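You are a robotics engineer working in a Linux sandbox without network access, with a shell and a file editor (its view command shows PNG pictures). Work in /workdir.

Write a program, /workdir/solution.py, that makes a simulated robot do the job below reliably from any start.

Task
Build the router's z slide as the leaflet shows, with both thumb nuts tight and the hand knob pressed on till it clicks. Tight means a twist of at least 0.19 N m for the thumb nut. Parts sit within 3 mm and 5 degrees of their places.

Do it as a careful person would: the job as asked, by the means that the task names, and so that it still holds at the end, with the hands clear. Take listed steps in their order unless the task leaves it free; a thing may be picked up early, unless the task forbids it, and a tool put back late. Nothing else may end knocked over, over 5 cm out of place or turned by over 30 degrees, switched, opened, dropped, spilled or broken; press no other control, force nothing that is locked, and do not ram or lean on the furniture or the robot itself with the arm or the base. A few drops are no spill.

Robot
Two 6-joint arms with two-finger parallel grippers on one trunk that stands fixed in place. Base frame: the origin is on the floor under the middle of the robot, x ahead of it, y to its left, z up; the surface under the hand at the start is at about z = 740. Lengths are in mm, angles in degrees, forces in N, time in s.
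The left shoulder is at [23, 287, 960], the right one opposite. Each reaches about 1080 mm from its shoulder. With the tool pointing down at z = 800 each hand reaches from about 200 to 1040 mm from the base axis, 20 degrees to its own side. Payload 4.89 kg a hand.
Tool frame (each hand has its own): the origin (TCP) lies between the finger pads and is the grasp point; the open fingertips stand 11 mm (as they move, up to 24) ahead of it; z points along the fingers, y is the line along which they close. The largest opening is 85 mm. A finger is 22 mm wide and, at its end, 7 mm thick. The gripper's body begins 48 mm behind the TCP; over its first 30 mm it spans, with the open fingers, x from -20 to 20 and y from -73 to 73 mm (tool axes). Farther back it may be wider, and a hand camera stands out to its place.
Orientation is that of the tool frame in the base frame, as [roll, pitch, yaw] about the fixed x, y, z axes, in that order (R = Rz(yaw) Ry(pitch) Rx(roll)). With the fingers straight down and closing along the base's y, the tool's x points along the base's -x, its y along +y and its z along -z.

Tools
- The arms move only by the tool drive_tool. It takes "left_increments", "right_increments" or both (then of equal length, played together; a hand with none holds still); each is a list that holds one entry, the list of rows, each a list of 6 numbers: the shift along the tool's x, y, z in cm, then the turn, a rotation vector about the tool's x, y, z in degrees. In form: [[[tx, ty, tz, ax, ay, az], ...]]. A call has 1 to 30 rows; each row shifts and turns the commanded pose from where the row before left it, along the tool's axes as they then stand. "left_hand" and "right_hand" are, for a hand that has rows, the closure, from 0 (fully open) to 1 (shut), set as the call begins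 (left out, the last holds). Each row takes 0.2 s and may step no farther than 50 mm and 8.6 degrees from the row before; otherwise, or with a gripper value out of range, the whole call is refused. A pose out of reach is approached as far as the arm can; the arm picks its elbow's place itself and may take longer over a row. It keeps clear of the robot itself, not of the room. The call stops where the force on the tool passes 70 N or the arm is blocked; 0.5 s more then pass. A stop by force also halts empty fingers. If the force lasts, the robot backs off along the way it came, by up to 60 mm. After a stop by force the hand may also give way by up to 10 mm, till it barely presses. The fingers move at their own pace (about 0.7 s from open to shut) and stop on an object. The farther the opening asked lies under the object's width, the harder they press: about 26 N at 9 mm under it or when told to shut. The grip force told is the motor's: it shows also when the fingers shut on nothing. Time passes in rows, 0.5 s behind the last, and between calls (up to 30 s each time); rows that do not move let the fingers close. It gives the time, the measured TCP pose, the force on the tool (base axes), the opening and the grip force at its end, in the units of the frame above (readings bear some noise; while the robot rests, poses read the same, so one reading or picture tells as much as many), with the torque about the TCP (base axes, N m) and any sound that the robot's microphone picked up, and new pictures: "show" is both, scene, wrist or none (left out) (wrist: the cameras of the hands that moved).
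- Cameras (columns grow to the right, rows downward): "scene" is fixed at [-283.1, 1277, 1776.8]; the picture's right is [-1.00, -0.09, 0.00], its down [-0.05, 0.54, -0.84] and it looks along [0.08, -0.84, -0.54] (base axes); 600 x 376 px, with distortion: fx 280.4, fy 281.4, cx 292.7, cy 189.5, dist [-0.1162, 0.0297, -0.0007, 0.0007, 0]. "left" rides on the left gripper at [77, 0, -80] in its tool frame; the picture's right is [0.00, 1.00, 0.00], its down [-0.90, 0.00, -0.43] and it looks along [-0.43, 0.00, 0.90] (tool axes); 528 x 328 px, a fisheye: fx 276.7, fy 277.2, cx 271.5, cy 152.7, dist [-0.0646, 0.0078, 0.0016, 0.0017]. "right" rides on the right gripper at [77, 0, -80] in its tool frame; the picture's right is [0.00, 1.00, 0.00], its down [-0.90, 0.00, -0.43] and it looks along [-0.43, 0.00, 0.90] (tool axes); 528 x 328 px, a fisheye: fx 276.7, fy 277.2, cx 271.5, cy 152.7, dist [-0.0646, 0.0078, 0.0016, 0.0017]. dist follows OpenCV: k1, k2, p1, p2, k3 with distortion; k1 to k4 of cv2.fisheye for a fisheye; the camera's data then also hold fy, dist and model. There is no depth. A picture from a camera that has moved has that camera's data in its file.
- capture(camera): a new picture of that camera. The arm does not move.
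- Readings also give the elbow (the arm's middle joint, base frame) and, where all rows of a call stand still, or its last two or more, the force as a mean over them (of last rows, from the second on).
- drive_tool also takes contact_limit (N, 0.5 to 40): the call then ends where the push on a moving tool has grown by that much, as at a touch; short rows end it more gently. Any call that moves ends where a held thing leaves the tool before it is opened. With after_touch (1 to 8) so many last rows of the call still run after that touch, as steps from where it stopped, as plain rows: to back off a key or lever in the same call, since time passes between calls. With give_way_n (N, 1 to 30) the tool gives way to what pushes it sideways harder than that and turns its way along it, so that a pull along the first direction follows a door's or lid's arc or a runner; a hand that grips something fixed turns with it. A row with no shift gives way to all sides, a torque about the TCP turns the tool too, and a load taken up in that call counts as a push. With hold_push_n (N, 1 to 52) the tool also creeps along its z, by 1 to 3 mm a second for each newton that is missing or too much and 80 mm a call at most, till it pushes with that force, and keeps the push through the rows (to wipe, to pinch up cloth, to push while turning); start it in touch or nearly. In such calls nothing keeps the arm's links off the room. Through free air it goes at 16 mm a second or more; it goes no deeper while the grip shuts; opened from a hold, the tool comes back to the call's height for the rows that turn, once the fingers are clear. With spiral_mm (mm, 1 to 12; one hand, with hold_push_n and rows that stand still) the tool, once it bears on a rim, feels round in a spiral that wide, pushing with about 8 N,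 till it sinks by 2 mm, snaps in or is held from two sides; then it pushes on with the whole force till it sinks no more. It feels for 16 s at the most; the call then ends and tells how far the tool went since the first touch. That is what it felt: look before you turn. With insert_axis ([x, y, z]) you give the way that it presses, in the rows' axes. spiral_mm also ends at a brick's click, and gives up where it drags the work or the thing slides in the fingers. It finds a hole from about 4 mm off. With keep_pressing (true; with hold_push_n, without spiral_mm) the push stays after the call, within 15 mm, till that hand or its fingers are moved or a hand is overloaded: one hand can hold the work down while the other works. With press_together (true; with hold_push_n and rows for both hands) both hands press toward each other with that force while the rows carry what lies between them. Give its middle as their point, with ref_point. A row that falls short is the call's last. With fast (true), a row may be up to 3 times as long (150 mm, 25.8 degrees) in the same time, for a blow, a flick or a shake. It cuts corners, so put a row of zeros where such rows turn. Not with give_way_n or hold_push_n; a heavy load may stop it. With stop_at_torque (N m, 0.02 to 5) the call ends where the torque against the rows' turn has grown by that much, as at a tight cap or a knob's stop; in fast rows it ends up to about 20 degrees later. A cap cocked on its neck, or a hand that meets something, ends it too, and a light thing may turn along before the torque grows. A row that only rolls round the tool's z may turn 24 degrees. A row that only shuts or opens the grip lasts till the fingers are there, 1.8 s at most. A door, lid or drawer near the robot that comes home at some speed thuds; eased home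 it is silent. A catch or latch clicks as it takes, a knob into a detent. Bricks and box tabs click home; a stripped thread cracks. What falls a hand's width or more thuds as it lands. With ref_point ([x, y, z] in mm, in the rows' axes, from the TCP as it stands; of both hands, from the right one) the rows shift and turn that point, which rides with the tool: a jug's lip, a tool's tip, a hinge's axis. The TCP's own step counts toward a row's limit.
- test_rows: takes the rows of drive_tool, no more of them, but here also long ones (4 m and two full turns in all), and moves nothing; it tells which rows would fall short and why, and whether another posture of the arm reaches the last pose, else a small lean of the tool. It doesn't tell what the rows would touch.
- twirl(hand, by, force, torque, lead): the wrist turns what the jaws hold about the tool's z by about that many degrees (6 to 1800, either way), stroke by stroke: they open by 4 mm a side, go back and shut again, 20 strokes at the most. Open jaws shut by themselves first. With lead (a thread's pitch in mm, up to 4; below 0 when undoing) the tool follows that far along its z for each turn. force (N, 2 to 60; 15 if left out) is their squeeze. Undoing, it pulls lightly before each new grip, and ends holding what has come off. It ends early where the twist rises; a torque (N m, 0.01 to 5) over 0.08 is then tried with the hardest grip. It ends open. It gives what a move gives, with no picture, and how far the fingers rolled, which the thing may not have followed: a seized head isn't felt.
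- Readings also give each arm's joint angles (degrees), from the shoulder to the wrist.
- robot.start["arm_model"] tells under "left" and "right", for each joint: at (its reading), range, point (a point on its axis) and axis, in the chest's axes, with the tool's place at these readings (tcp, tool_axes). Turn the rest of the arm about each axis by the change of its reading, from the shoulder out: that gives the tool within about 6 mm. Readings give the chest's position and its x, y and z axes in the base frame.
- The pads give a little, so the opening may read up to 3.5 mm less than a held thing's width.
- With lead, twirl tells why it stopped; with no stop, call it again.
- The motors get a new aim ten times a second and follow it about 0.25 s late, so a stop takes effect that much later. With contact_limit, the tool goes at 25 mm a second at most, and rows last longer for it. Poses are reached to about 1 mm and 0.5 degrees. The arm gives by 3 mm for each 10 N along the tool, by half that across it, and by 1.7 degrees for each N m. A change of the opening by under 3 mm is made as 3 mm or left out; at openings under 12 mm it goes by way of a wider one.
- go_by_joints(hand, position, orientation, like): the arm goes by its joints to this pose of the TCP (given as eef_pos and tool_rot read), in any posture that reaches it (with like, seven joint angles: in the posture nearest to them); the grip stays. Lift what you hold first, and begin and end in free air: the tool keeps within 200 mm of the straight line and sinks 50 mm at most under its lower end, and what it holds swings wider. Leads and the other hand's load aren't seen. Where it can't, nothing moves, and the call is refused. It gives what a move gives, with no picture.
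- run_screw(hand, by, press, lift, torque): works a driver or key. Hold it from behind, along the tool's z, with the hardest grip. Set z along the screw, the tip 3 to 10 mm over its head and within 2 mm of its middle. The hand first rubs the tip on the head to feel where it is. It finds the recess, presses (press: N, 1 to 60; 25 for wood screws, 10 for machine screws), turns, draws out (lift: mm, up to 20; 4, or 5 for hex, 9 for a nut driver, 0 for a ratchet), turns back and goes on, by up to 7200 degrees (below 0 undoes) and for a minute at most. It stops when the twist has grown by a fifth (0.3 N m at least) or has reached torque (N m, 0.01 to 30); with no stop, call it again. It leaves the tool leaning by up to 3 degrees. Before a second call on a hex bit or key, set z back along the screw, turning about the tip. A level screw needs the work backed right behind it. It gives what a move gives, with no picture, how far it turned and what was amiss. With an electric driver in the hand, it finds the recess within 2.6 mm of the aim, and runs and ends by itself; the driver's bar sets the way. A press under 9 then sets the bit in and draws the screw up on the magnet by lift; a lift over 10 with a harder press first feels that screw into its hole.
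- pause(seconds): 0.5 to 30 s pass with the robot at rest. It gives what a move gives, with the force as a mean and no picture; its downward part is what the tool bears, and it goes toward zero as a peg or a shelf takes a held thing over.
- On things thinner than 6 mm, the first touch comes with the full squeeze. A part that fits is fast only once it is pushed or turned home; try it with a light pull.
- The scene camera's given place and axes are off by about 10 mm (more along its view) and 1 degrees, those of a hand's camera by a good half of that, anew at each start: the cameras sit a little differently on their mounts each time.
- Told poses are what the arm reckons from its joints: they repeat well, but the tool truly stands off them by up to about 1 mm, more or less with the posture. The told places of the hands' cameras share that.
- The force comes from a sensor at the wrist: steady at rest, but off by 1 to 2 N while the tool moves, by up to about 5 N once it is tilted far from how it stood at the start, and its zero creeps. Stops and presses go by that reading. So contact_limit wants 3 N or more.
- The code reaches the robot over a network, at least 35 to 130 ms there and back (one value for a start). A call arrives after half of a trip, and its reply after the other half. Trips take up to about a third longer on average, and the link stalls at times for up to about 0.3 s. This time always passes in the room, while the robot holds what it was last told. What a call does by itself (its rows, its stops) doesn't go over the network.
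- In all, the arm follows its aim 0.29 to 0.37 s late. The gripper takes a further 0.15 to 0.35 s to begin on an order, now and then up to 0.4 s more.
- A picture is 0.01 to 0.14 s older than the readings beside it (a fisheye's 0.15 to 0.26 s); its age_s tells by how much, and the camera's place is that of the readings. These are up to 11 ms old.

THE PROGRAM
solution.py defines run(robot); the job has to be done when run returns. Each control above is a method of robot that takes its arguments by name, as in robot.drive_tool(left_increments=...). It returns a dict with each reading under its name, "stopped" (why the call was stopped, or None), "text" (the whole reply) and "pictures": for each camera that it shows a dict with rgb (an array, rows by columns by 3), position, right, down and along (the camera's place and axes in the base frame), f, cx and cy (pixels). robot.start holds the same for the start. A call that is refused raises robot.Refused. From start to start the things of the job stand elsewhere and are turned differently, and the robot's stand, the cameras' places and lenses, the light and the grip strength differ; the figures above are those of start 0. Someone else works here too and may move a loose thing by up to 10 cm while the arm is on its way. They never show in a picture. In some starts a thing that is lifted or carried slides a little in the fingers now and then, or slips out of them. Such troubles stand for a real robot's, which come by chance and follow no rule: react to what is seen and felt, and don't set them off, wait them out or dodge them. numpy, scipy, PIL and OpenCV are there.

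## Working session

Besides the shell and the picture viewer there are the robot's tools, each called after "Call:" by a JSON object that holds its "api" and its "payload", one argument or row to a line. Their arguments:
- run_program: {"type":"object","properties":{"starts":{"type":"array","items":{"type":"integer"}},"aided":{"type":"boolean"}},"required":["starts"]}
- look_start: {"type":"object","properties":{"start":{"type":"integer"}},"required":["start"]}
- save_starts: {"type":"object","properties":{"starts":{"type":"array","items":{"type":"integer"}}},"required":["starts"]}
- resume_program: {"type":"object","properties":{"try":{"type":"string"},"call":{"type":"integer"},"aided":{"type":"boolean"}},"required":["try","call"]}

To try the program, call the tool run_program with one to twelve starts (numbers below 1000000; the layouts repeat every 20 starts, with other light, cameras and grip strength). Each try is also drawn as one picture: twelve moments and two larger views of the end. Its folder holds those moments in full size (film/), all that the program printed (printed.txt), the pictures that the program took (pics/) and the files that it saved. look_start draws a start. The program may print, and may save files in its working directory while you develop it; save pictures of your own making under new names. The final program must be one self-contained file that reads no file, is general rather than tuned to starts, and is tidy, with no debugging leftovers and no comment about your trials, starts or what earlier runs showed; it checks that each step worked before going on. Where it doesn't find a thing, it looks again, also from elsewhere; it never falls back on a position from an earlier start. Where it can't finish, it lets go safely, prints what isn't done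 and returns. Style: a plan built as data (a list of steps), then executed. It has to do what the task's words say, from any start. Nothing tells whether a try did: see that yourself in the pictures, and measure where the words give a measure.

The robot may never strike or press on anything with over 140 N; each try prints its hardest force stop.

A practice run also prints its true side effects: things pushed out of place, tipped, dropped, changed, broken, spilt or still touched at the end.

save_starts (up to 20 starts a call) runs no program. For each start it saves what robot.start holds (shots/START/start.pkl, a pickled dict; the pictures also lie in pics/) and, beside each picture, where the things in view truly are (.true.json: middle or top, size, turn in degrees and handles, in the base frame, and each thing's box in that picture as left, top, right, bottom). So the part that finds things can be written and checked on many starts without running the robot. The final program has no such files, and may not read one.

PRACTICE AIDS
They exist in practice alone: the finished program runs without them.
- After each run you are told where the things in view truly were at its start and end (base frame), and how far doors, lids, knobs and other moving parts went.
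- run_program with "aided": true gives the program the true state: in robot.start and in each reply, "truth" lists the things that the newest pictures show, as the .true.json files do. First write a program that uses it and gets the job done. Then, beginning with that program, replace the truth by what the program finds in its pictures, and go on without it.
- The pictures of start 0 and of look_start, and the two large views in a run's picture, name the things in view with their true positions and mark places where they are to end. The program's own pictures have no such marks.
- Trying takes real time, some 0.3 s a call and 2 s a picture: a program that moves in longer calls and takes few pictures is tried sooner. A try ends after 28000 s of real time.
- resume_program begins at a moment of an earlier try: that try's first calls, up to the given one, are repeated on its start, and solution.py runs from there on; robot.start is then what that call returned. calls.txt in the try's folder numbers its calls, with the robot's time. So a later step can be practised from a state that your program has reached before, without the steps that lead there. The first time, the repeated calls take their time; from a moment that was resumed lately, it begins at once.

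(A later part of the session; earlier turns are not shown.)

```bash
cd /workdir; wc -l src/*.py; cat src/a_data.py
```

```text
  209 src/a_data.py
  293 src/b_arm.py
  405 src/c_1view.py
  325 src/c_2find.py
  524 src/d_job.py
 1756 total
"""Builds the router's z slide as its leaflet shows.

Lengths are in mm and angles in degrees. A pose of a hand is the array
(x, y, z, yaw, pitch): the line along which the jaws close is always level, and
the pitch is a turn about that line.
"""
from collections import Counter, namedtuple
from dataclasses import dataclass
from functools import lru_cache
from itertools import islice, product

import cv2
import numpy as np
from scipy import ndimage
from scipy.spatial.transform import Rotation

# ---------------------------------------------------------------- the plan

TABLE = 740.0

# part: what is fitted.       y: its place along the base.
# seat: height of its middle over the table when it is set on.
# mouth: height of the hole, rod or stud that it meets first.
# slack: how far over its seat it may be let go.      then: what follows.
Step = namedtuple("Step", "name part y seat mouth slack then")
PLAN = [
    Step("lower bearing", "bearing", 0, 32.5, 34, 4.5, "tamp"),
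    Step("first guide rod", "rod", -34, 77, 34, 6, "tamp"),
    Step("second guide rod", "rod", 34, 77, 34, 6, "tamp"),
    Step("first buffer", "buffer", -34, 39, 138, 70, "let slide"),
    Step("second buffer", "buffer", 34, 39, 138, 70, "let slide"),
    Step("carriage", "carriage", 0, 58, 138, 8, "let slide"),
    Step("first bush", "bush", -34, 62.5, 138, 15, "tamp"),
    Step("second bush", "bush", 34, 62.5, 138, 15, "tamp"),
    Step("lead screw", "screw", 0, 97, 72, 3, "tamp"),
    Step("top bridge", "bridge", 0, 133, 165, 3, "tamp"),
    Step("upper bearing", "bearing", 0, 138.5, 165, 4.5, "tamp"),
    Step("first thumb nut", "nut", -62, 153, 152, 3, "tighten"),
    Step("second thumb nut", "nut", 62, 153, 152, 3, "tighten"),
    Step("spacer", "spacer", 0, 147, 165, 6, "tamp"),
    Step("hand knob", "knob", 0, 163, 165, 4, "click"),
]

# ---------------------------------------------------------------- the things

# An upright prism in a thing's own frame: a rectangle with rounded corners.
Solid = namedtuple("Solid", "x y half_x half_y radius low high")


def disc(diameter, low, high, x=0, y=0):
    return Solid(x, y, 0, 0, diameter / 2, low, high)


def block(size_x, size_y, low, high, x=0, y=0):
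    return Solid(x, y, size_x / 2, size_y / 2, 0, low, high)


# A part's frame lies in its middle, a fixture's on the table under its middle.
# "hand" is the space that one hand leaves to the other.
SHAPES = {
    "bearing": [disc(22, -3.5, 3.5)],
    "rod": [disc(10, -58.5, 58.5), disc(6.5, -61, 61)],
    "buffer": [disc(20, -5, 5)],
    "carriage": [block(96, 36, -14, 14)],
    "bush": [disc(15.5, -17.5, 9.5), disc(22, 9.5, 17.5)],
    "screw": [disc(8, -68, 68), disc(10.2, -37, -25), disc(22, -25, -21.5)],
    "bridge": [block(148, 40, -7, 7)],
    "nut": [disc(13.6, -7.5, -2.5), disc(26, -2.5, 7.5)],
    "spacer": [disc(16, -5, 5)],
    "knob": [disc(19, -10, -4), disc(38, -4, 10)],
    "base": [block(96, 190, 0, 12), block(40, 148, 12, 34)]
    + [disc(12, 34, 126, y=y) for y in (-62, 62)]
    + [disc(6, 126, 152, y=y) for y in (-62, 62)],
    "rack": [block(48, 170, 0, 34)],
    "board": [block(120, 176, 0, 8)]
    + [disc(diameter, 8, high, x, y) for x in (-35, 35)
       for diameter, high, y in ((15, 16, 55), (8, 20, 55), (9, 14, 0), (8, 26, -55))],
    "finger": [block(22, 7, -37, 0, y=3.5), block(16, 13, -45, -6, y=6.5)],
    "hand": [block(60, 160, -400, -15), disc(125, -400, -81), block(60, 60, -400, -80, x=80)],
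    "leaflet": [block(193 - 0.7 * z, 420, z, z + 12, x=96 + 0.2 * z) for z in range(0, 265, 12)],
}

# width: across the jaws.      depth: of the fingertips under its top as it stands.
# station: how far from its top it is taken as it lies.
# shaft: what stands out of it once it is fitted.
Grip = namedtuple("Grip", "width depth station shaft")
GRIPS = {
    "bearing": Grip(22, 5.2, 3, 8),
    "rod": Grip(10, 30, 35, 0),
    "buffer": Grip(20, 7.5, 4, 10),
    "carriage": Grip(36, 12, 14, 0),
    "bush": Grip(22, 8, 4, 10),
    "screw": Grip(8, 34, 40, 0),
    "bridge": Grip(40, 11, 7, 8),
    "nut": Grip(26, 10.5, 5, 6),
    "spacer": Grip(16, 7, 4, 8),
    "knob": Grip(38, 13, 7, 0),
}
# How far from its station a long part may also be taken as it lies.
OTHER_STATIONS = {"rod": (-15, 15, 30, 52, 67), "screw": (-15, 15, 30, 82), "carriage": (-20, 20), "bridge": (-40, -20, 20, 40)}
# By how much the jaws squeeze a soft part. On the others they are told to shut.
SQUEEZE = {"buffer": 3.5}
NUT_RUN = 6.0

# The long steel parts, with the height of their middle as they stand in the rack.
SHAFTS = {"rod": 69, "screw": 76}

TOOL_DOWN = np.diag([-1.0, 1.0, -1.0])
CAMERA_AT = np.array([77.0, 0.0, -80.0])


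class Mishap(Exception):
    """Something did not go as planned; the step is tried again."""


def about_z(angle):
    c, s = np.cos(np.radians(angle)), np.sin(np.radians(angle))
    return np.array([[c, -s, 0], [s, c, 0], [0, 0, 1]])


def tool_axes(yaw, pitch):
    c, s = np.cos(np.radians(pitch)), np.sin(np.radians(pitch))
    return about_z(yaw) @ np.array([[c, 0, -s], [0, 1, 0], [s, 0, c]]) @ TOOL_DOWN


def heading(vector):
    return np.degrees(np.arctan2(vector[1], vector[0]))


def raised(pose, by):
    return pose + [0, 0, by, 0, 0]


def outline(solid, count=24):
    """Points round a solid: at its lower and upper edge and, if it is tall, between them."""
    if solid.radius:
        angles = np.arange(count) * 2 * np.pi / count
        ring = solid.radius * np.c_[np.cos(angles), np.sin(angles)]
    else:
        side = np.linspace(-1, 1, 8, endpoint=False)
        ones = np.ones(8)
        square = np.c_[np.r_[side, ones, -side, -ones], np.r_[-ones, side, ones, -side]]
        ring = square * [solid.half_x, solid.half_y]
    ring = ring + [solid.x, solid.y]
    levels = np.linspace(solid.low, solid.high, 2 if solid.high - solid.low < 100 else 7)
    return np.vstack([np.c_[ring, np.full(len(ring), z)] for z in levels])


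def depth_in(solid, points):
    """How deep the points lie in the solid; below 0 where they lie outside it."""
    within = [solid.half_x, solid.half_y] - np.abs(points[..., :2] - [solid.x, solid.y])
    within = solid.radius - np.hypot(within[..., 0], within[..., 1]) if solid.radius else within.min(-1)
    return np.minimum(within, np.minimum(points[..., 2] - solid.low, solid.high - points[..., 2]))


OUTLINES = {kind: [outline(solid) for solid in solids] for kind, solids in SHAPES.items()}


@dataclass(eq=False)
class Thing:
    kind: str
    pos: np.ndarray
    rot: np.ndarray
    fitted: bool = False

    def at(self, local):
        return self.pos + np.asarray(local, float) @ self.rot.T

    @property
    def hulls(self):
        return [self.at(points) for points in OUTLINES[self.kind]]

    @property
    def points(self):
        return np.vstack(self.hulls)

    @property
    def half_height(self):
        return max(solid.high for solid in SHAPES[self.kind])

    @property
    def is_round(self):
        return SHAPES[self.kind][0].radius > 0

    @property
    def is_long(self):
        return np.ptp(self.points, axis=0).max() > 60

    @property
    def tilt(self):
        return np.degrees(np.arccos(np.clip(self.rot[2, 2], -1, 1)))

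    @property
    def is_standing_shaft(self):
        return self.kind in SHAFTS and self.tilt < 20

    def seen_from(self, pos, rot):
        """The same thing, told in the frame at pos with the axes rot."""
        return Thing(self.kind, (self.pos - pos) @ rot, rot.T @ self.rot)

    def carried_by(self, pos, rot):
        """The reverse of seen_from."""
        return Thing(self.kind, pos + rot @ self.pos, rot @ self.rot)


def seated(step, base, above=0.0):
    """The step's part in its place on the base."""
    return Thing(step.part, base.at([0, step.y, step.seat + above]), base.rot @ about_z(90))
```

```bash
cd /workdir; cat src/b_arm.py; cat src/d_job.py
```

```text
# ---------------------------------------------------------------- the arms

STILL = [[0.0] * 6]


def tip_ahead(opening):
    """How far the fingertips stand ahead of the TCP."""
    return np.sqrt(57.5 ** 2 - (opening / 2 - 5.5) ** 2) - 33.6


@lru_cache(maxsize=64)
def hand_cloud(opening):
    """Points on the fingers, gripper body, wrist, cable box and camera, in the tool frame."""
    tip, pad = tip_ahead(opening), opening / 2
    cuts = [(tip, 11, pad, pad + 6.5), (tip - 6, 8, pad, pad + 12.5), (tip - 35, 14, pad, pad + 15),
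            (tip - 39, 14, pad, pad + 30), (tip - 48, 19.5, pad, pad + 37), (tip - 59, 19.5, pad, pad + 44), (-48, 20, 0, 73)]
    points = []
    for z, half_x, inner, outer in cuts:
        outer = min(outer, 73)
        xs = np.linspace(-half_x, half_x, int(half_x / 1.5) + 2)
        ys = np.linspace(inner, outer, int((outer - inner) / 3) + 2)
        points += [(x, side * y, z) for x, y, side in product(xs, ys, (-1, 1))]
    for z, radius in ((-92, 26), (-94, 32), (-96, 39), (-168, 48), (-195, 70)):
        points += list(outline(disc(2 * radius, z, z), 48)[:48])
    points += product(np.linspace(-57, -24, 10), np.linspace(-18, 18, 10), (-81, -123))
    for along, y, back in product(np.linspace(-42, 16, 13), np.linspace(-21, 21, 9), (4, 28)):
        points.append(CAMERA_AT + along * np.array([0.9, 0, 0.43]) + back * np.array([0.43, 0, -0.9]) + [0, y, 0])
    return np.array(points)


def between(start, end, step, turn=8.0):
    """Poses that lead from start (left out) to end in small steps."""
    change = end - start
    count = max(np.linalg.norm(change[:3]) / step, np.linalg.norm(change[3:]) / turn, 1)
    return list(np.linspace(start, end, int(np.ceil(count)) + 1)[1:])


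class Link:
    """Passes calls on to the robot, and keeps its newest readings and what it has heard."""

    def __init__(self, robot):
        self.robot, self.reply, self.heard = robot, robot.start, ""

    def call(self, control, **arguments):
        try:
            self.reply = getattr(self.robot, control)(**arguments)
        except self.robot.Refused as refusal:
            raise Mishap(f"a call was refused: {refusal}") from refusal
        self.heard += " ".join(line for line in self.reply["text"].splitlines() if "heard" in line)
        return self.reply


class Arm:
    """One arm. It keeps track of the pose that the robot has been commanded to."""

    def __init__(self, link, side):
        self.link, self.side = link, side
        self.sign = 1 if side == "left" else -1
        self.home = np.array([420.0, 470 * self.sign, 1020, 0, 0])
        self.mount = np.zeros(6)
        self.base = None
        self.held = None
        self.take_measured_pose()

    def read(self, name):
        return np.array(self.link.reply[f"{self.side}_{name}"], float)

    @property
    def pos(self):
        return self.read("eef_pos")

    @property
    def rot(self):
        return Rotation.from_euler("xyz", self.read("tool_rot"), degrees=True).as_matrix()

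    @property
    def opening(self):
        return float(self.read("grip_width"))

    @property
    def is_home(self):
        return np.abs(self.pose - self.home).max() < 5

    @property
    def fingers(self):
        pad, tip = self.opening / 2, tip_ahead(self.opening)
        return [Thing("finger", np.array([0, side * pad, tip]), about_z(90 - 90 * side)).carried_by(self.pos, self.rot)
                for side in (1, -1)]

    def take_measured_pose(self):
        self.aim_pos, self.aim_rot, self.readings = self.pos, self.rot, 1
        yaw = heading(self.aim_rot[:, 1]) - 90
        shoulder, *_, wrist = self.read("joint angles")
        yaw += 360 * np.round((self.sign * (wrist - shoulder) - yaw) / 360)
        ahead = self.aim_rot[:, 2] @ about_z(yaw)
        self.pose = np.r_[self.aim_pos, yaw, np.degrees(np.arctan2(ahead[0], -ahead[2]))]

    def blend_measured_pose(self):
        """Averages out the error in what the commanded pose is thought to be."""
        self.readings = min(self.readings + 1, 5)
        turn = Rotation.from_matrix(self.aim_rot.T @ self.rot).as_rotvec() / self.readings
        self.aim_pos = self.aim_pos + (self.pos - self.aim_pos) / self.readings
        self.aim_rot = self.aim_rot @ Rotation.from_rotvec(turn).as_matrix()

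    def reaches(self, pose):
        """Whether the pose lies well within the arm's length and its wrist's range."""
        axes = tool_axes(*pose[3:])
        wrist = pose[:3] - 242 * axes[:, 2] - [60, 420 * self.sign, 960]
        radius = np.hypot(*wrist[:2])
        if radius < 280 or wrist[0] < 170:
            return False
        swing = heading(wrist) + self.sign * np.degrees(np.arcsin(134 / radius))
        outward, across, _ = about_z(swing).T
        link = np.cross(axes[:, 2], across)
        if np.linalg.norm(link) < 0.45:
            return False
        link /= np.linalg.norm(link)
        end = wrist - 100 * link
        return (np.hypot(end @ outward, end[2]) < 808 and end[2] > TABLE + 110 - 960
                and axes[:, 0] @ link < 0.97 and abs(pose[3] - swing) < 170)

    def follows(self, path):
        """Whether the path keeps low, and the arm reaches all along it. Where it stands, it does."""
        away = np.abs(path - self.pose).max(1) > 15
        return path[:, 2].max() < max(self.pose[2] + 1, TABLE + 440) and all(map(self.reaches, path[away][::-1]))

    def drive(self, rows, opening=None, **options):
        options[f"{self.side}_increments"] = [rows]
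        if opening is not None:
            options[f"{self.side}_hand"] = float(np.clip(1 - opening / 85, 0, 1))
        return self.link.call("drive_tool", **options)

    def set_opening(self, opening):
        for _ in range(3):
            if not self.drive(STILL, opening)["stopped"]:
                break
            self.take_measured_pose()

    def move(self, *poses, step=35.0, free=True, **options):
        """Goes through the poses. Returns False where a contact_limit ended the move."""
        path = [self.pose]
        for pose in poses:
            path += between(path[-1], pose, step)
        while len(path) > 1:
            leg, path = path[1:29], path[28:]
            rows, pos, rot = [], self.aim_pos, self.aim_rot
            for pose in leg:
                axes = tool_axes(*pose[3:])
                turn = Rotation.from_matrix(rot.T @ axes).as_rotvec(degrees=True)
                rows.append(np.r_[(pose[:3] - pos) @ rot / 10, turn].tolist())
                pos, rot = pose[:3], axes
            reply = self.drive(rows + STILL, **options)
            if reply["stopped"] and "as much as was asked" in reply["stopped"]:
                self.rest_on_line(leg[-1])
                return False
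            if reply["stopped"] or "out of reach" in reply["text"]:
                self.take_measured_pose()
                raise Mishap((reply["stopped"] or "a pose was out of reach").split(";")[0])
            self.pose, self.aim_pos, self.aim_rot = leg[-1], pos, rot
        if free:
            self.blend_measured_pose()
        return True

    def rest_on_line(self, goal):
        """After a touch the commanded pose lies on the way to the goal, as far as the tool got."""
        way = goal - self.pose
        share = (self.pos - self.pose[:3]) @ way[:3] / max(way[:3] @ way[:3], 1e-6)
        self.pose = self.pose + np.clip(share, -0.2, 1) * way
        self.aim_pos, self.aim_rot = self.pose[:3], tool_axes(*self.pose[3:])

    def feel_down(self, z, limit=6.0, step=1.5):
        """Sinks to the height z. Returns False if something is met before."""
        return self.move(raised(self.pose, z - self.pose[2]), step=step, free=False, contact_limit=limit)

    def rise(self, by, **options):
        self.move(raised(self.pose, by), step=15, free=False, **options)

    def look(self):
        return View(self.link.robot.capture(camera=self.side)["pictures"][self.side], self)


# ---------------------------------------------------------------- room to move

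class Relief:
    """How high things stand over each millimetre of the table, grown sideways by a margin."""

    CORNER, SIZE = np.array([100, -800]), np.array([1300, 1700])

    def __init__(self, things, margin):
        self.map = np.full(self.SIZE, TABLE, np.float32)
        hulls = [hull for thing in things for hull in thing.hulls]
        for hull in sorted(hulls, key=lambda points: points[:, 2].max()):
            corners = cv2.convexHull(np.round((hull[:, :2] - self.CORNER)[:, ::-1] * 16).astype(np.int32))
            top = float(hull[:, 2].max())
            cv2.fillConvexPoly(self.map, corners, top, shift=4)
            if margin:
                cv2.polylines(self.map, [corners], True, top, 2 * margin, shift=4)

    def floor(self, pose, cloud):
        """The height down to which the TCP can sink at this pose before the cloud touches."""
        points = cloud @ tool_axes(*pose[3:]).T
        cells = np.clip(np.round(points[:, :2] + pose[:2] - self.CORNER).astype(int), 0, self.SIZE - 1)
        return float((self.map[cells[:, 0], cells[:, 1]] - points[:, 2]).max())


class Room:
    """Tells where a hand has room among some things."""

    def __init__(self, things):
        self.reliefs = {margin: Relief(things, margin) for margin in (1, 2, 3, 5, 8, 14)}

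    def floor(self, pose, cloud, margin=2):
        return self.reliefs[margin].floor(pose, cloud) + 1

    def clearance(self, pose, cloud):
        """The widest margin that the hand keeps when it comes straight down to the pose."""
        best = 0
        for margin in (1, 2, 3, 5, 8):
            if self.floor(pose, cloud, margin) > pose[2] + 0.1:
                break
            best = margin
        return best

    def route(self, arm, start, goal, cloud, cruise=0):
        """A short and low way from right over the start to right over the goal, or None."""
        vias = [goal + [x, y, 0, 0, 0] for x, y in product((-220, -90, 0, 70), (-200, -110, 0, 110, 200))]
        for margin, least in ((14, cruise), (14, 0), (8, 0)):
            paths = [self.path_through([start, goal], cloud, margin, least)]
            if not arm.follows(paths[0]) or arm.held and paths[0][:, 2].max() > max(start[2], goal[2]) + 25:
                paths += [self.path_through([start, via, goal], cloud, margin, least) for via in vias]
            for path in sorted(paths, key=lambda path: 12 * len(path) + 4 * path[:, 2].max() + 2 * path[:, 2].mean()):
                if arm.follows(path):
                    return path
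        return None

    def path_through(self, stops, cloud, margin, least):
        """Level steps through the stops, lifted over what stands in the way, without dips."""
        path = np.array([stops[0]] + [pose for a, b in zip(stops, stops[1:])
                                      for pose in between(a, np.r_[b[:2], a[2], b[3:]], 12, 5)])
        heights = ndimage.maximum_filter1d([max(self.floor(pose, cloud, margin) + margin, least) for pose in path], 3)
        heights[[0, -1]] = np.maximum(heights[[0, -1]], [stops[0][2], stops[-1][2]])
        path[:, 2] = np.minimum(np.maximum.accumulate(heights), np.maximum.accumulate(heights[::-1])[::-1])
        return path


class Bench:
    """The two arms, what is known to stand on the table, and the ways among it."""

    def __init__(self, robot):
        self.link = Link(robot)
        self.arms = [Arm(self.link, "left"), Arm(self.link, "right")]
        self.fixtures, self.parts = {}, []

    @property
    def loose_parts(self):
        return [part for part in self.parts if not part.fitted]

    def things(self, but=None):
        return [thing for thing in [*self.fixtures.values(), *self.parts] if thing is not but]

    def other(self, arm):
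        return self.arms[arm is self.arms[0]]

    def room_for(self, arm):
        other = self.other(arm)
        busy = [Thing("hand", other.pos, other.rot), other.held.carried_by(other.pos, other.rot)] if other.held else []
        return Room(self.things() + busy)

    def travel(self, arm, goal, opening=None):
        """Takes the hand, and what it holds, over everything to the goal. An idle other arm makes room."""
        if not self.other(arm).held:
            self.park(self.other(arm))
        self.go(arm, goal, opening)

    def way(self, arm, goal, opening=None):
        cloud = np.vstack([hand_cloud(arm.opening), arm.held.points if arm.held else hand_cloud(opening or arm.opening)])
        cruise = 0 if arm.held else min(max(arm.pose[2], goal[2]), TABLE + 190)
        return self.room_for(arm).route(arm, arm.pose, goal, cloud, cruise)

    def go(self, arm, goal, opening=None):
        path = self.way(arm, goal, opening)
        if path is None:
            raise Mishap("no way was found for the hand")
        if path[0, 2] > arm.pose[2] + 1:
            arm.rise(path[0, 2] - arm.pose[2])
        arm.move(*(path[1:] if arm.held else [*path[1:-1:2], path[-1]]), opening=opening)
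        if arm.pose[2] > goal[2] + 0.5:
            arm.move(goal, step=12)

    def park(self, arm):
        if not arm.is_home:
            self.go(arm, arm.home)


# ---------------------------------------------------------------- choosing how to move a part

# aside: how far off the middle of the pads the part is taken.
# width: of the part between the pads.      gap: opening of the jaws on the way to it.
Grasp = namedtuple("Grasp", "pose aside width gap cost")
# final: whether the place is the part's own, or only a stop on the way.
Move = namedtuple("Move", "arm grasp place final cost")
YAWS = np.arange(-172.5, 173, 7.5)


def lean_of(part, yaw):
    """The pitch by which the part's axis leans, as a hand at this yaw sees it."""
    axis = part.rot[:, 2] @ about_z(yaw)
    return np.degrees(np.arctan2(-axis[0], axis[2]))


def across_faces(part, yaw=0):
    """Whether jaws at this yaw close along the part's axis."""
    return abs(part.rot[:, 2] @ about_z(yaw)[:, 1]) > 0.7


def yaws_for(part):
    """The yaws at which the pads lie flat on the part."""
    if not spin_of(part):
        return YAWS
    if part.is_round:
        lines = heading(part.rot[:, 2]) + np.array([0, 90] if 65 < part.tilt < 115 and not part.is_long else [0])
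    else:
        lines = [heading(part.rot[:, 1 if abs(part.rot[2, 1]) < 0.7 else 2]) + 90]
    return [line % 180 - back for line in lines for back in (0, 180)]


def grasp_pose(part, yaw, pitch, aside=0):
    """The pose in which a hand with this yaw and pitch takes the part."""
    grip, axes, ahead = GRIPS[part.kind], tool_axes(yaw, pitch), about_z(yaw)[:, 0]
    if part.tilt < 40:
        tips = part.at([0, 0, part.half_height - grip.depth]) + aside * ahead
        tips[2] += 11 * abs(np.sin(np.radians(pitch - lean_of(part, yaw))))
    else:
        middle, beyond = part.pos + aside * (ahead if part.is_round else part.rot[:, 0]), 3
        if part.is_round and part.tilt < 140 and not across_faces(part, yaw):
            middle, beyond = part.at([0, 0, part.half_height - grip.station - aside]), 6
        lowest = part.points[:, 2].min() + 1.2 + 11 * abs(np.sin(np.radians(pitch)))
< truncated lines 338-498 >
...part that is put down lying is best taken again with its top towards the robot."""
        for yaw in YAWS[1::2] if held.is_round else (-90, 0, 90):
            turned = held.carried_by(0, tool_axes(yaw, pitch))
            pose = pose_to_put(held, np.r_[self.spot, TABLE + turned.pos[2] - turned.points[:, 2].min()], yaw, pitch)
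            short = max(self.room.floor(pose, np.vstack([self.cloud, held.points])) - pose[2], 0)
            if short < 9 and arm.reaches(pose) and arm.reaches(raised(pose, 50)):
                yield pose, (short / 2 + 12 / max(self.room.clearance(raised(pose, short), self.cloud), 1)
                             + abs(yaw) / 120 + 30 * (turned.rot[0, 2] + np.sin(np.radians(turned.tilt))))

    def free_spot(self):
        """The most open place on the table before the base that both arms reach."""
        base = self.arms[0].base
        taken = np.vstack([thing.points[:, :2] for thing in self.others])
        spots = [np.array([base.pos[0] - back, y]) for back in range(100, 201, 10) for y in range(-200, 261, 10)]
        spots = [spot for spot in spots if all(arm.reaches(np.r_[spot, TABLE + 120, 0, 0]) for arm in self.arms)]
        return max(spots, key=lambda spot: min(np.linalg.norm(taken - spot, axis=1).min(), 110)
                   - 0.05 * np.linalg.norm(spot - base.pos[:2] + [150, 0]))


# ---------------------------------------------------------------- doing the job

class Job:
    def __init__(self, robot):
        self.robot = robot
        self.bench = Bench(robot)
        self.eyes = Eyes(self.bench)
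        self.failed_picks = []
        self.grasp = None

    # -- taking a part

    def move_for(self, part, step=None, without=None):
        others = [thing for thing in self.bench.things(but=part) if thing is not without]
        return Chooser(self.bench.arms, part, step, others, self.failed_picks).best()

    def choose(self, step):
        """Finds a part for the step, and the move that brings it on; or a loose part that is in its way."""
        for _ in range(4):
            barred = []
            for part in self.eyes.each(step.part, self.turn_of):
                move = self.move_for(part, step)
                if move:
                    return part, move
                barred.append(part)
            for part, other in product(barred, self.bench.loose_parts):
                if other is not part and gap_between(part, other) < 60 and self.move_for(part, step, without=other):
                    other = self.eyes.check_on(other)
                    move = other and self.move_for(other)
                    if move:
                        return other, move
            for part in barred[:1]:
                self.shove(part)
            self.eyes.survey()
        raise Mishap(f"no {step.part} was found that a hand can take")

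    def shove(self, part):
        """Pushes a part that no hand can take to where it has more room."""
        room = Room(self.bench.things(but=part))
        for _, start, end in sorted(shoves(part, room), key=lambda shove: shove[0]):
            for arm in sorted(self.bench.arms, key=lambda arm: abs(start[1] - 250 * arm.sign)):
                if all(arm.reaches(raised(pose, by)) for pose in (start, end) for by in (0, 40)):
                    if self.bench.way(arm, raised(start, 40), 0) is not None:
                        self.bench.travel(arm, raised(start, 40), 0)
                        if arm.feel_down(start[2], step=4):
                            arm.move(end, step=5, free=False, contact_limit=8)
                        arm.rise(40)
                        return

    def make_room(self):
        """Moves those parts to an open place that would be hard to get at once the slide has grown."""
        base = self.bench.fixtures["base"]
        for step in {step.part: step for step in PLAN[3:] if step.part not in SHAFTS}.values():
            done = PLAN[:PLAN.index(step)]
            for part in self.bench.loose_parts:
                if part.kind == step.part and np.linalg.norm(part.pos - base.pos) < 170:
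                    left = [thing for thing in self.bench.things(but=part) if thing.kind not in {other.part for other in done}]
                    later = Chooser(self.bench.arms, part, step, left + [seated(other, base) for other in done]).best()
                    if not (later and later.final):
                        self.shift(part)

    def shift(self, lead):
        try:
            part = self.eyes.check_on(lead)
            move = part and self.move_for(part)
            if move:
                self.take(part, move)
                self.set_down(move.arm, move.place)
        except Mishap as mishap:
            print(f"Making room: {mishap}")
            self.free_hands()
            self.eyes.survey()

    def turn_of(self, part):
        """Parts near the base go first, before it grows tall; parts that were hard to take go last."""
        failures = sum(np.linalg.norm((pick[:3] - part.pos)[:2]) < 30 for pick in self.failed_picks)
        return failures, np.linalg.norm(part.pos - self.bench.fixtures["base"].pos)

    def take(self, part, move):
        arm, grasp = move.arm, move.grasp
        self.bench.travel(arm, hover_over(grasp.pose, part.kind), grasp.gap)
        self.eyes.confirm(arm, part)
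        yaw, pitch = grasp.pose[3:]
        yaw += min(((other - yaw + 90) % 180 - 90 for other in yaws_for(part)), key=abs)
        pick = grasp_pose(part, yaw, pitch, grasp.aside)
        self.grasp = grasp._replace(pose=pick)
        self.failed_picks.append(pick)
        arm.move(raised(hover_over(pick, part.kind), -8))
        if not arm.feel_down(pick[2], limit=7, step=4) and arm.pose[2] > pick[2] + 1.5:
            raise Mishap(f"the fingers met something on the way down to the {part.kind}")
        held = held_in(part, np.r_[arm.pose[:2], arm.pos[2], pick[3:]])
        arm.set_opening(grasp.width - SQUEEZE.get(part.kind, grasp.width))
        arm.held = held
        self.bench.parts.remove(part)
        self.check_hold(arm)
        self.failed_picks.pop()

    def holds(self, arm):
        kind, width = arm.held.kind, self.grasp.width
        return (width - SQUEEZE[kind] + 0.5 if kind in SQUEEZE else 0.86 * width) < arm.opening < width + 1.5

    def check_hold(self, arm):
        if not self.holds(arm):
            raise Mishap(f"the jaws do not hold the {arm.held.kind}")

    def let_go(self, arm):
        """Opens the jaws a little. Returns the part as it was held."""
        part, arm.held = arm.held.carried_by(arm.pos, arm.rot), None
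        arm.set_opening(max(self.grasp.width, arm.opening) + 7)
        return part

    def set_down(self, arm, place):
        self.bench.travel(arm, raised(place, 20))
        self.check_hold(arm)
        floor = Room(self.bench.things()).floor(place, hand_cloud(arm.opening))
        arm.feel_down(max(place[2] - 6, floor), limit=4)
        self.bench.parts.append(self.let_go(arm))
        arm.rise(30)

    # -- fitting a part

    def bring(self, step):
        """Brings a part to the step's place, if need be with stops on the table. Returns the arm that is there."""
        for _ in range(5):
            part, move = self.choose(step)
            self.take(part, move)
            if move.final:
                self.put_in(move.arm, step, *move.place[3:])
                return move.arm
            self.set_down(move.arm, move.place)
        raise Mishap(f"the {step.part} could not be brought into a good place to take it")

    def put_in(self, arm, step, yaw, pitch):
        """Sets the held part on its place. Where it does not go in, the hand lifts it and looks again."""
        seat, approach = seated(step, arm.base).pos, approach_of(step)
        for _ in range(3):
            expected = pose_to_put(arm.held, seat, yaw, pitch)
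            self.bench.travel(arm, raised(expected, hover_of(step)))
            self.check_hold(arm)
            self.eyes.check_held(arm)
            self.check_hold(arm)
            if step.then != "tighten" and arm.held.half_height > 10:
                pitch -= lean_of(arm.held.carried_by(0, tool_axes(yaw, pitch)), yaw)
            goal = pose_to_put(arm.held, seat, yaw, pitch)
            arm.move(raised(goal, approach + 5))
            floor = Room(self.bench.things()).floor(goal, hand_cloud(GRIPS[step.part].width + 7))
            enough = min(goal[2], expected[2] + 5) + step.slack + 1
            if self.work_in(arm, max(goal[2] - 20, floor), enough) or arm.pose[2] < goal[2] + approach - 8:
                self.let_go(arm)
                return
            arm.rise(14)
        raise Mishap(f"the {step.part} does not go in")

    @staticmethod
    def work_in(arm, lowest, enough):
        """Sinks towards the height lowest, and feels about where the part catches above enough."""
        for _ in range(3):
            if arm.feel_down(lowest) or arm.pose[2] < enough:
                return True
            arm.drive(STILL, hold_push_n=10, spiral_mm=5, insert_axis=(-arm.aim_rot[2]).tolist())
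            arm.take_measured_pose()
            if arm.pose[2] < max(enough, lowest):
                return True
        return False

    def reach_for(self, step, part):
        """Brings an open hand to a part that is in its place already. Returns its arm."""
        room, gap = Room(self.bench.things()), GRIPS[part.kind].width + 7
        poses = [(arm, grasp_pose(part, yaw, 0)) for arm in self.bench.arms for yaw in (YAWS if part.is_round else (-90, 90))]
        poses = [(arm, pose) for arm, pose in poses if arm.reaches(raised(pose, approach_of(step) + 25))]
        if not poses:
            raise Mishap(f"no hand reaches the {step.part}")
        arm, pose = max(poses, key=lambda entry: room.clearance(raised(entry[1], step.slack + 1), hand_cloud(gap)))
        self.bench.parts.append(part)
        try:
            self.bench.travel(arm, raised(pose, approach_of(step) + 25), gap)
        finally:
            self.bench.parts.remove(part)
        arm.feel_down(max(pose[2], room.floor(pose, hand_cloud(gap))), step=4)
        return arm

    def press(self, arm, part, force):
        """Presses on the part with the fingertips. Returns how far it stands proud."""
        shaft = GRIPS[part.kind].shaft
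        opening = shaft + 4 if shaft else 0
        yaw, pitch = arm.pose[3:]
        tips = part.at([0, 0, part.half_height + 11 * abs(np.sin(np.radians(pitch)))])
        touch = np.r_[tips - tip_ahead(opening) * tool_axes(yaw, pitch)[:, 2], yaw, pitch]
        arm.rise(max(GRIPS[part.kind].depth + 5, touch[2] + 10 - arm.pose[2]))
        arm.move(np.r_[touch[:2], arm.pose[2:]], opening=opening)
        arm.set_opening(opening)
        arm.feel_down(touch[2] - 2.5 - 0.4 * force, limit=force, step=1)
        proud = arm.pos[2] - touch[2]
        arm.rise(10)
        return proud

    def tamp(self, arm, part):
        for force in (6, 14):
            proud = self.press(arm, part, force)
            if abs(proud) < 2.3:
                return
        raise Mishap(f"the {part.kind} is felt {proud:.0f} mm over its seat")

    def click(self, arm, part):
        arm.link.heard = ""
        for force in (30, 40):
            proud = self.press(arm, part, force)
            if "snap" in arm.link.heard or "click" in arm.link.heard:
                return
        raise Mishap(f"the {part.kind} does not click, {proud:.0f} mm over its seat")

    def tighten(self, arm, part):
        yaw = arm.pose[3]
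        for _ in range(6):
            text = arm.link.call("twirl", hand=arm.side, by=1800, lead=1.0, torque=0.3)["text"]
            arm.take_measured_pose()
            if "torque asked" in text or "nothing" in text:
                break
        arm.rise(20)
        arm.move(np.r_[arm.pose[:3], yaw, 0])
        if "torque asked" not in text:
            raise Mishap(f"the {part.kind} does not get tight")
        part.pos[2] -= NUT_RUN
        self.tamp(arm, part)

    # -- the steps

    def do(self, step):
        """Does one step. After a mishap it looks at how things stand, and goes on from there."""
        misfits = 0
        for attempt in range(10):
            arm = None
            try:
                if attempt:
                    arm = self.resume(step, take_off=misfits in (2, 4, 6))
                arm = arm or self.bring(step)
                self.bench.parts.append(self.finish(arm, step))
                return
            except Mishap as mishap:
                print(f"{step.name}: {mishap}")
                misfits += arm is not None
                self.free_hands()
        raise Mishap("too many tries")

    def finish(self, arm, step):
        """Does what follows once the part is set on, and checks that it is in its place. Returns the part."""
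        part = seated(step, arm.base)
        if step.then != "let slide":
            if abs(arm.pose[4]) > 10:
                arm = self.reach_for(step, part)
            {"tamp": self.tamp, "tighten": self.tighten, "click": self.click}[step.then](arm, part)
        seen = self.eyes.over_seat(step)
        if seen is None or abs(seen.pos[2] - part.pos[2]) > 3:
            raise Mishap(f"the {step.part} is not seen in its place")
        part.fitted = True
        return part

    def resume(self, step, take_off):
        """Returns an arm at the step's part if that is to stay in its place; else it takes stock of the loose parts."""
        part = self.eyes.over_seat(step)
        if part is None:
            self.eyes.survey()
            return None
        proud = part.pos[2] - TABLE - step.seat
        if proud < 2.5 and not take_off or proud < -2 and step.then == "tighten":
            return self.reach_for(step, part)
        self.bench.parts = [other for other in self.bench.parts if other.fitted or other.kind != part.kind] + [part]
        return None

    def free_hands(self):
        """Puts what is still held back where it came from, and takes the hands away."""
        for arm in self.bench.arms:
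            if arm.held and self.holds(arm):
                try:
                    self.set_down(arm, self.grasp.pose)
                except Mishap as mishap:
                    print(f"Putting back: {mishap}")
            if arm.held:
                self.let_go(arm)
            try:
                self.bench.park(arm)
            except Mishap as mishap:
                print(f"The {arm.side} hand is not clear: {mishap}.")

    def run(self):
        todo = list(PLAN)
        try:
            self.eyes.get_bearings(self.robot.start["pictures"])
            self.make_room()
            while todo:
                self.do(todo[0])
                todo.pop(0)
        except Mishap as mishap:
            print(f"Stopped: {mishap}. Not done: {', '.join(step.name for step in todo)}.")
        self.free_hands()
        if not todo:
            print("The z slide is built.")


def run(robot):
    Job(robot).run()
```

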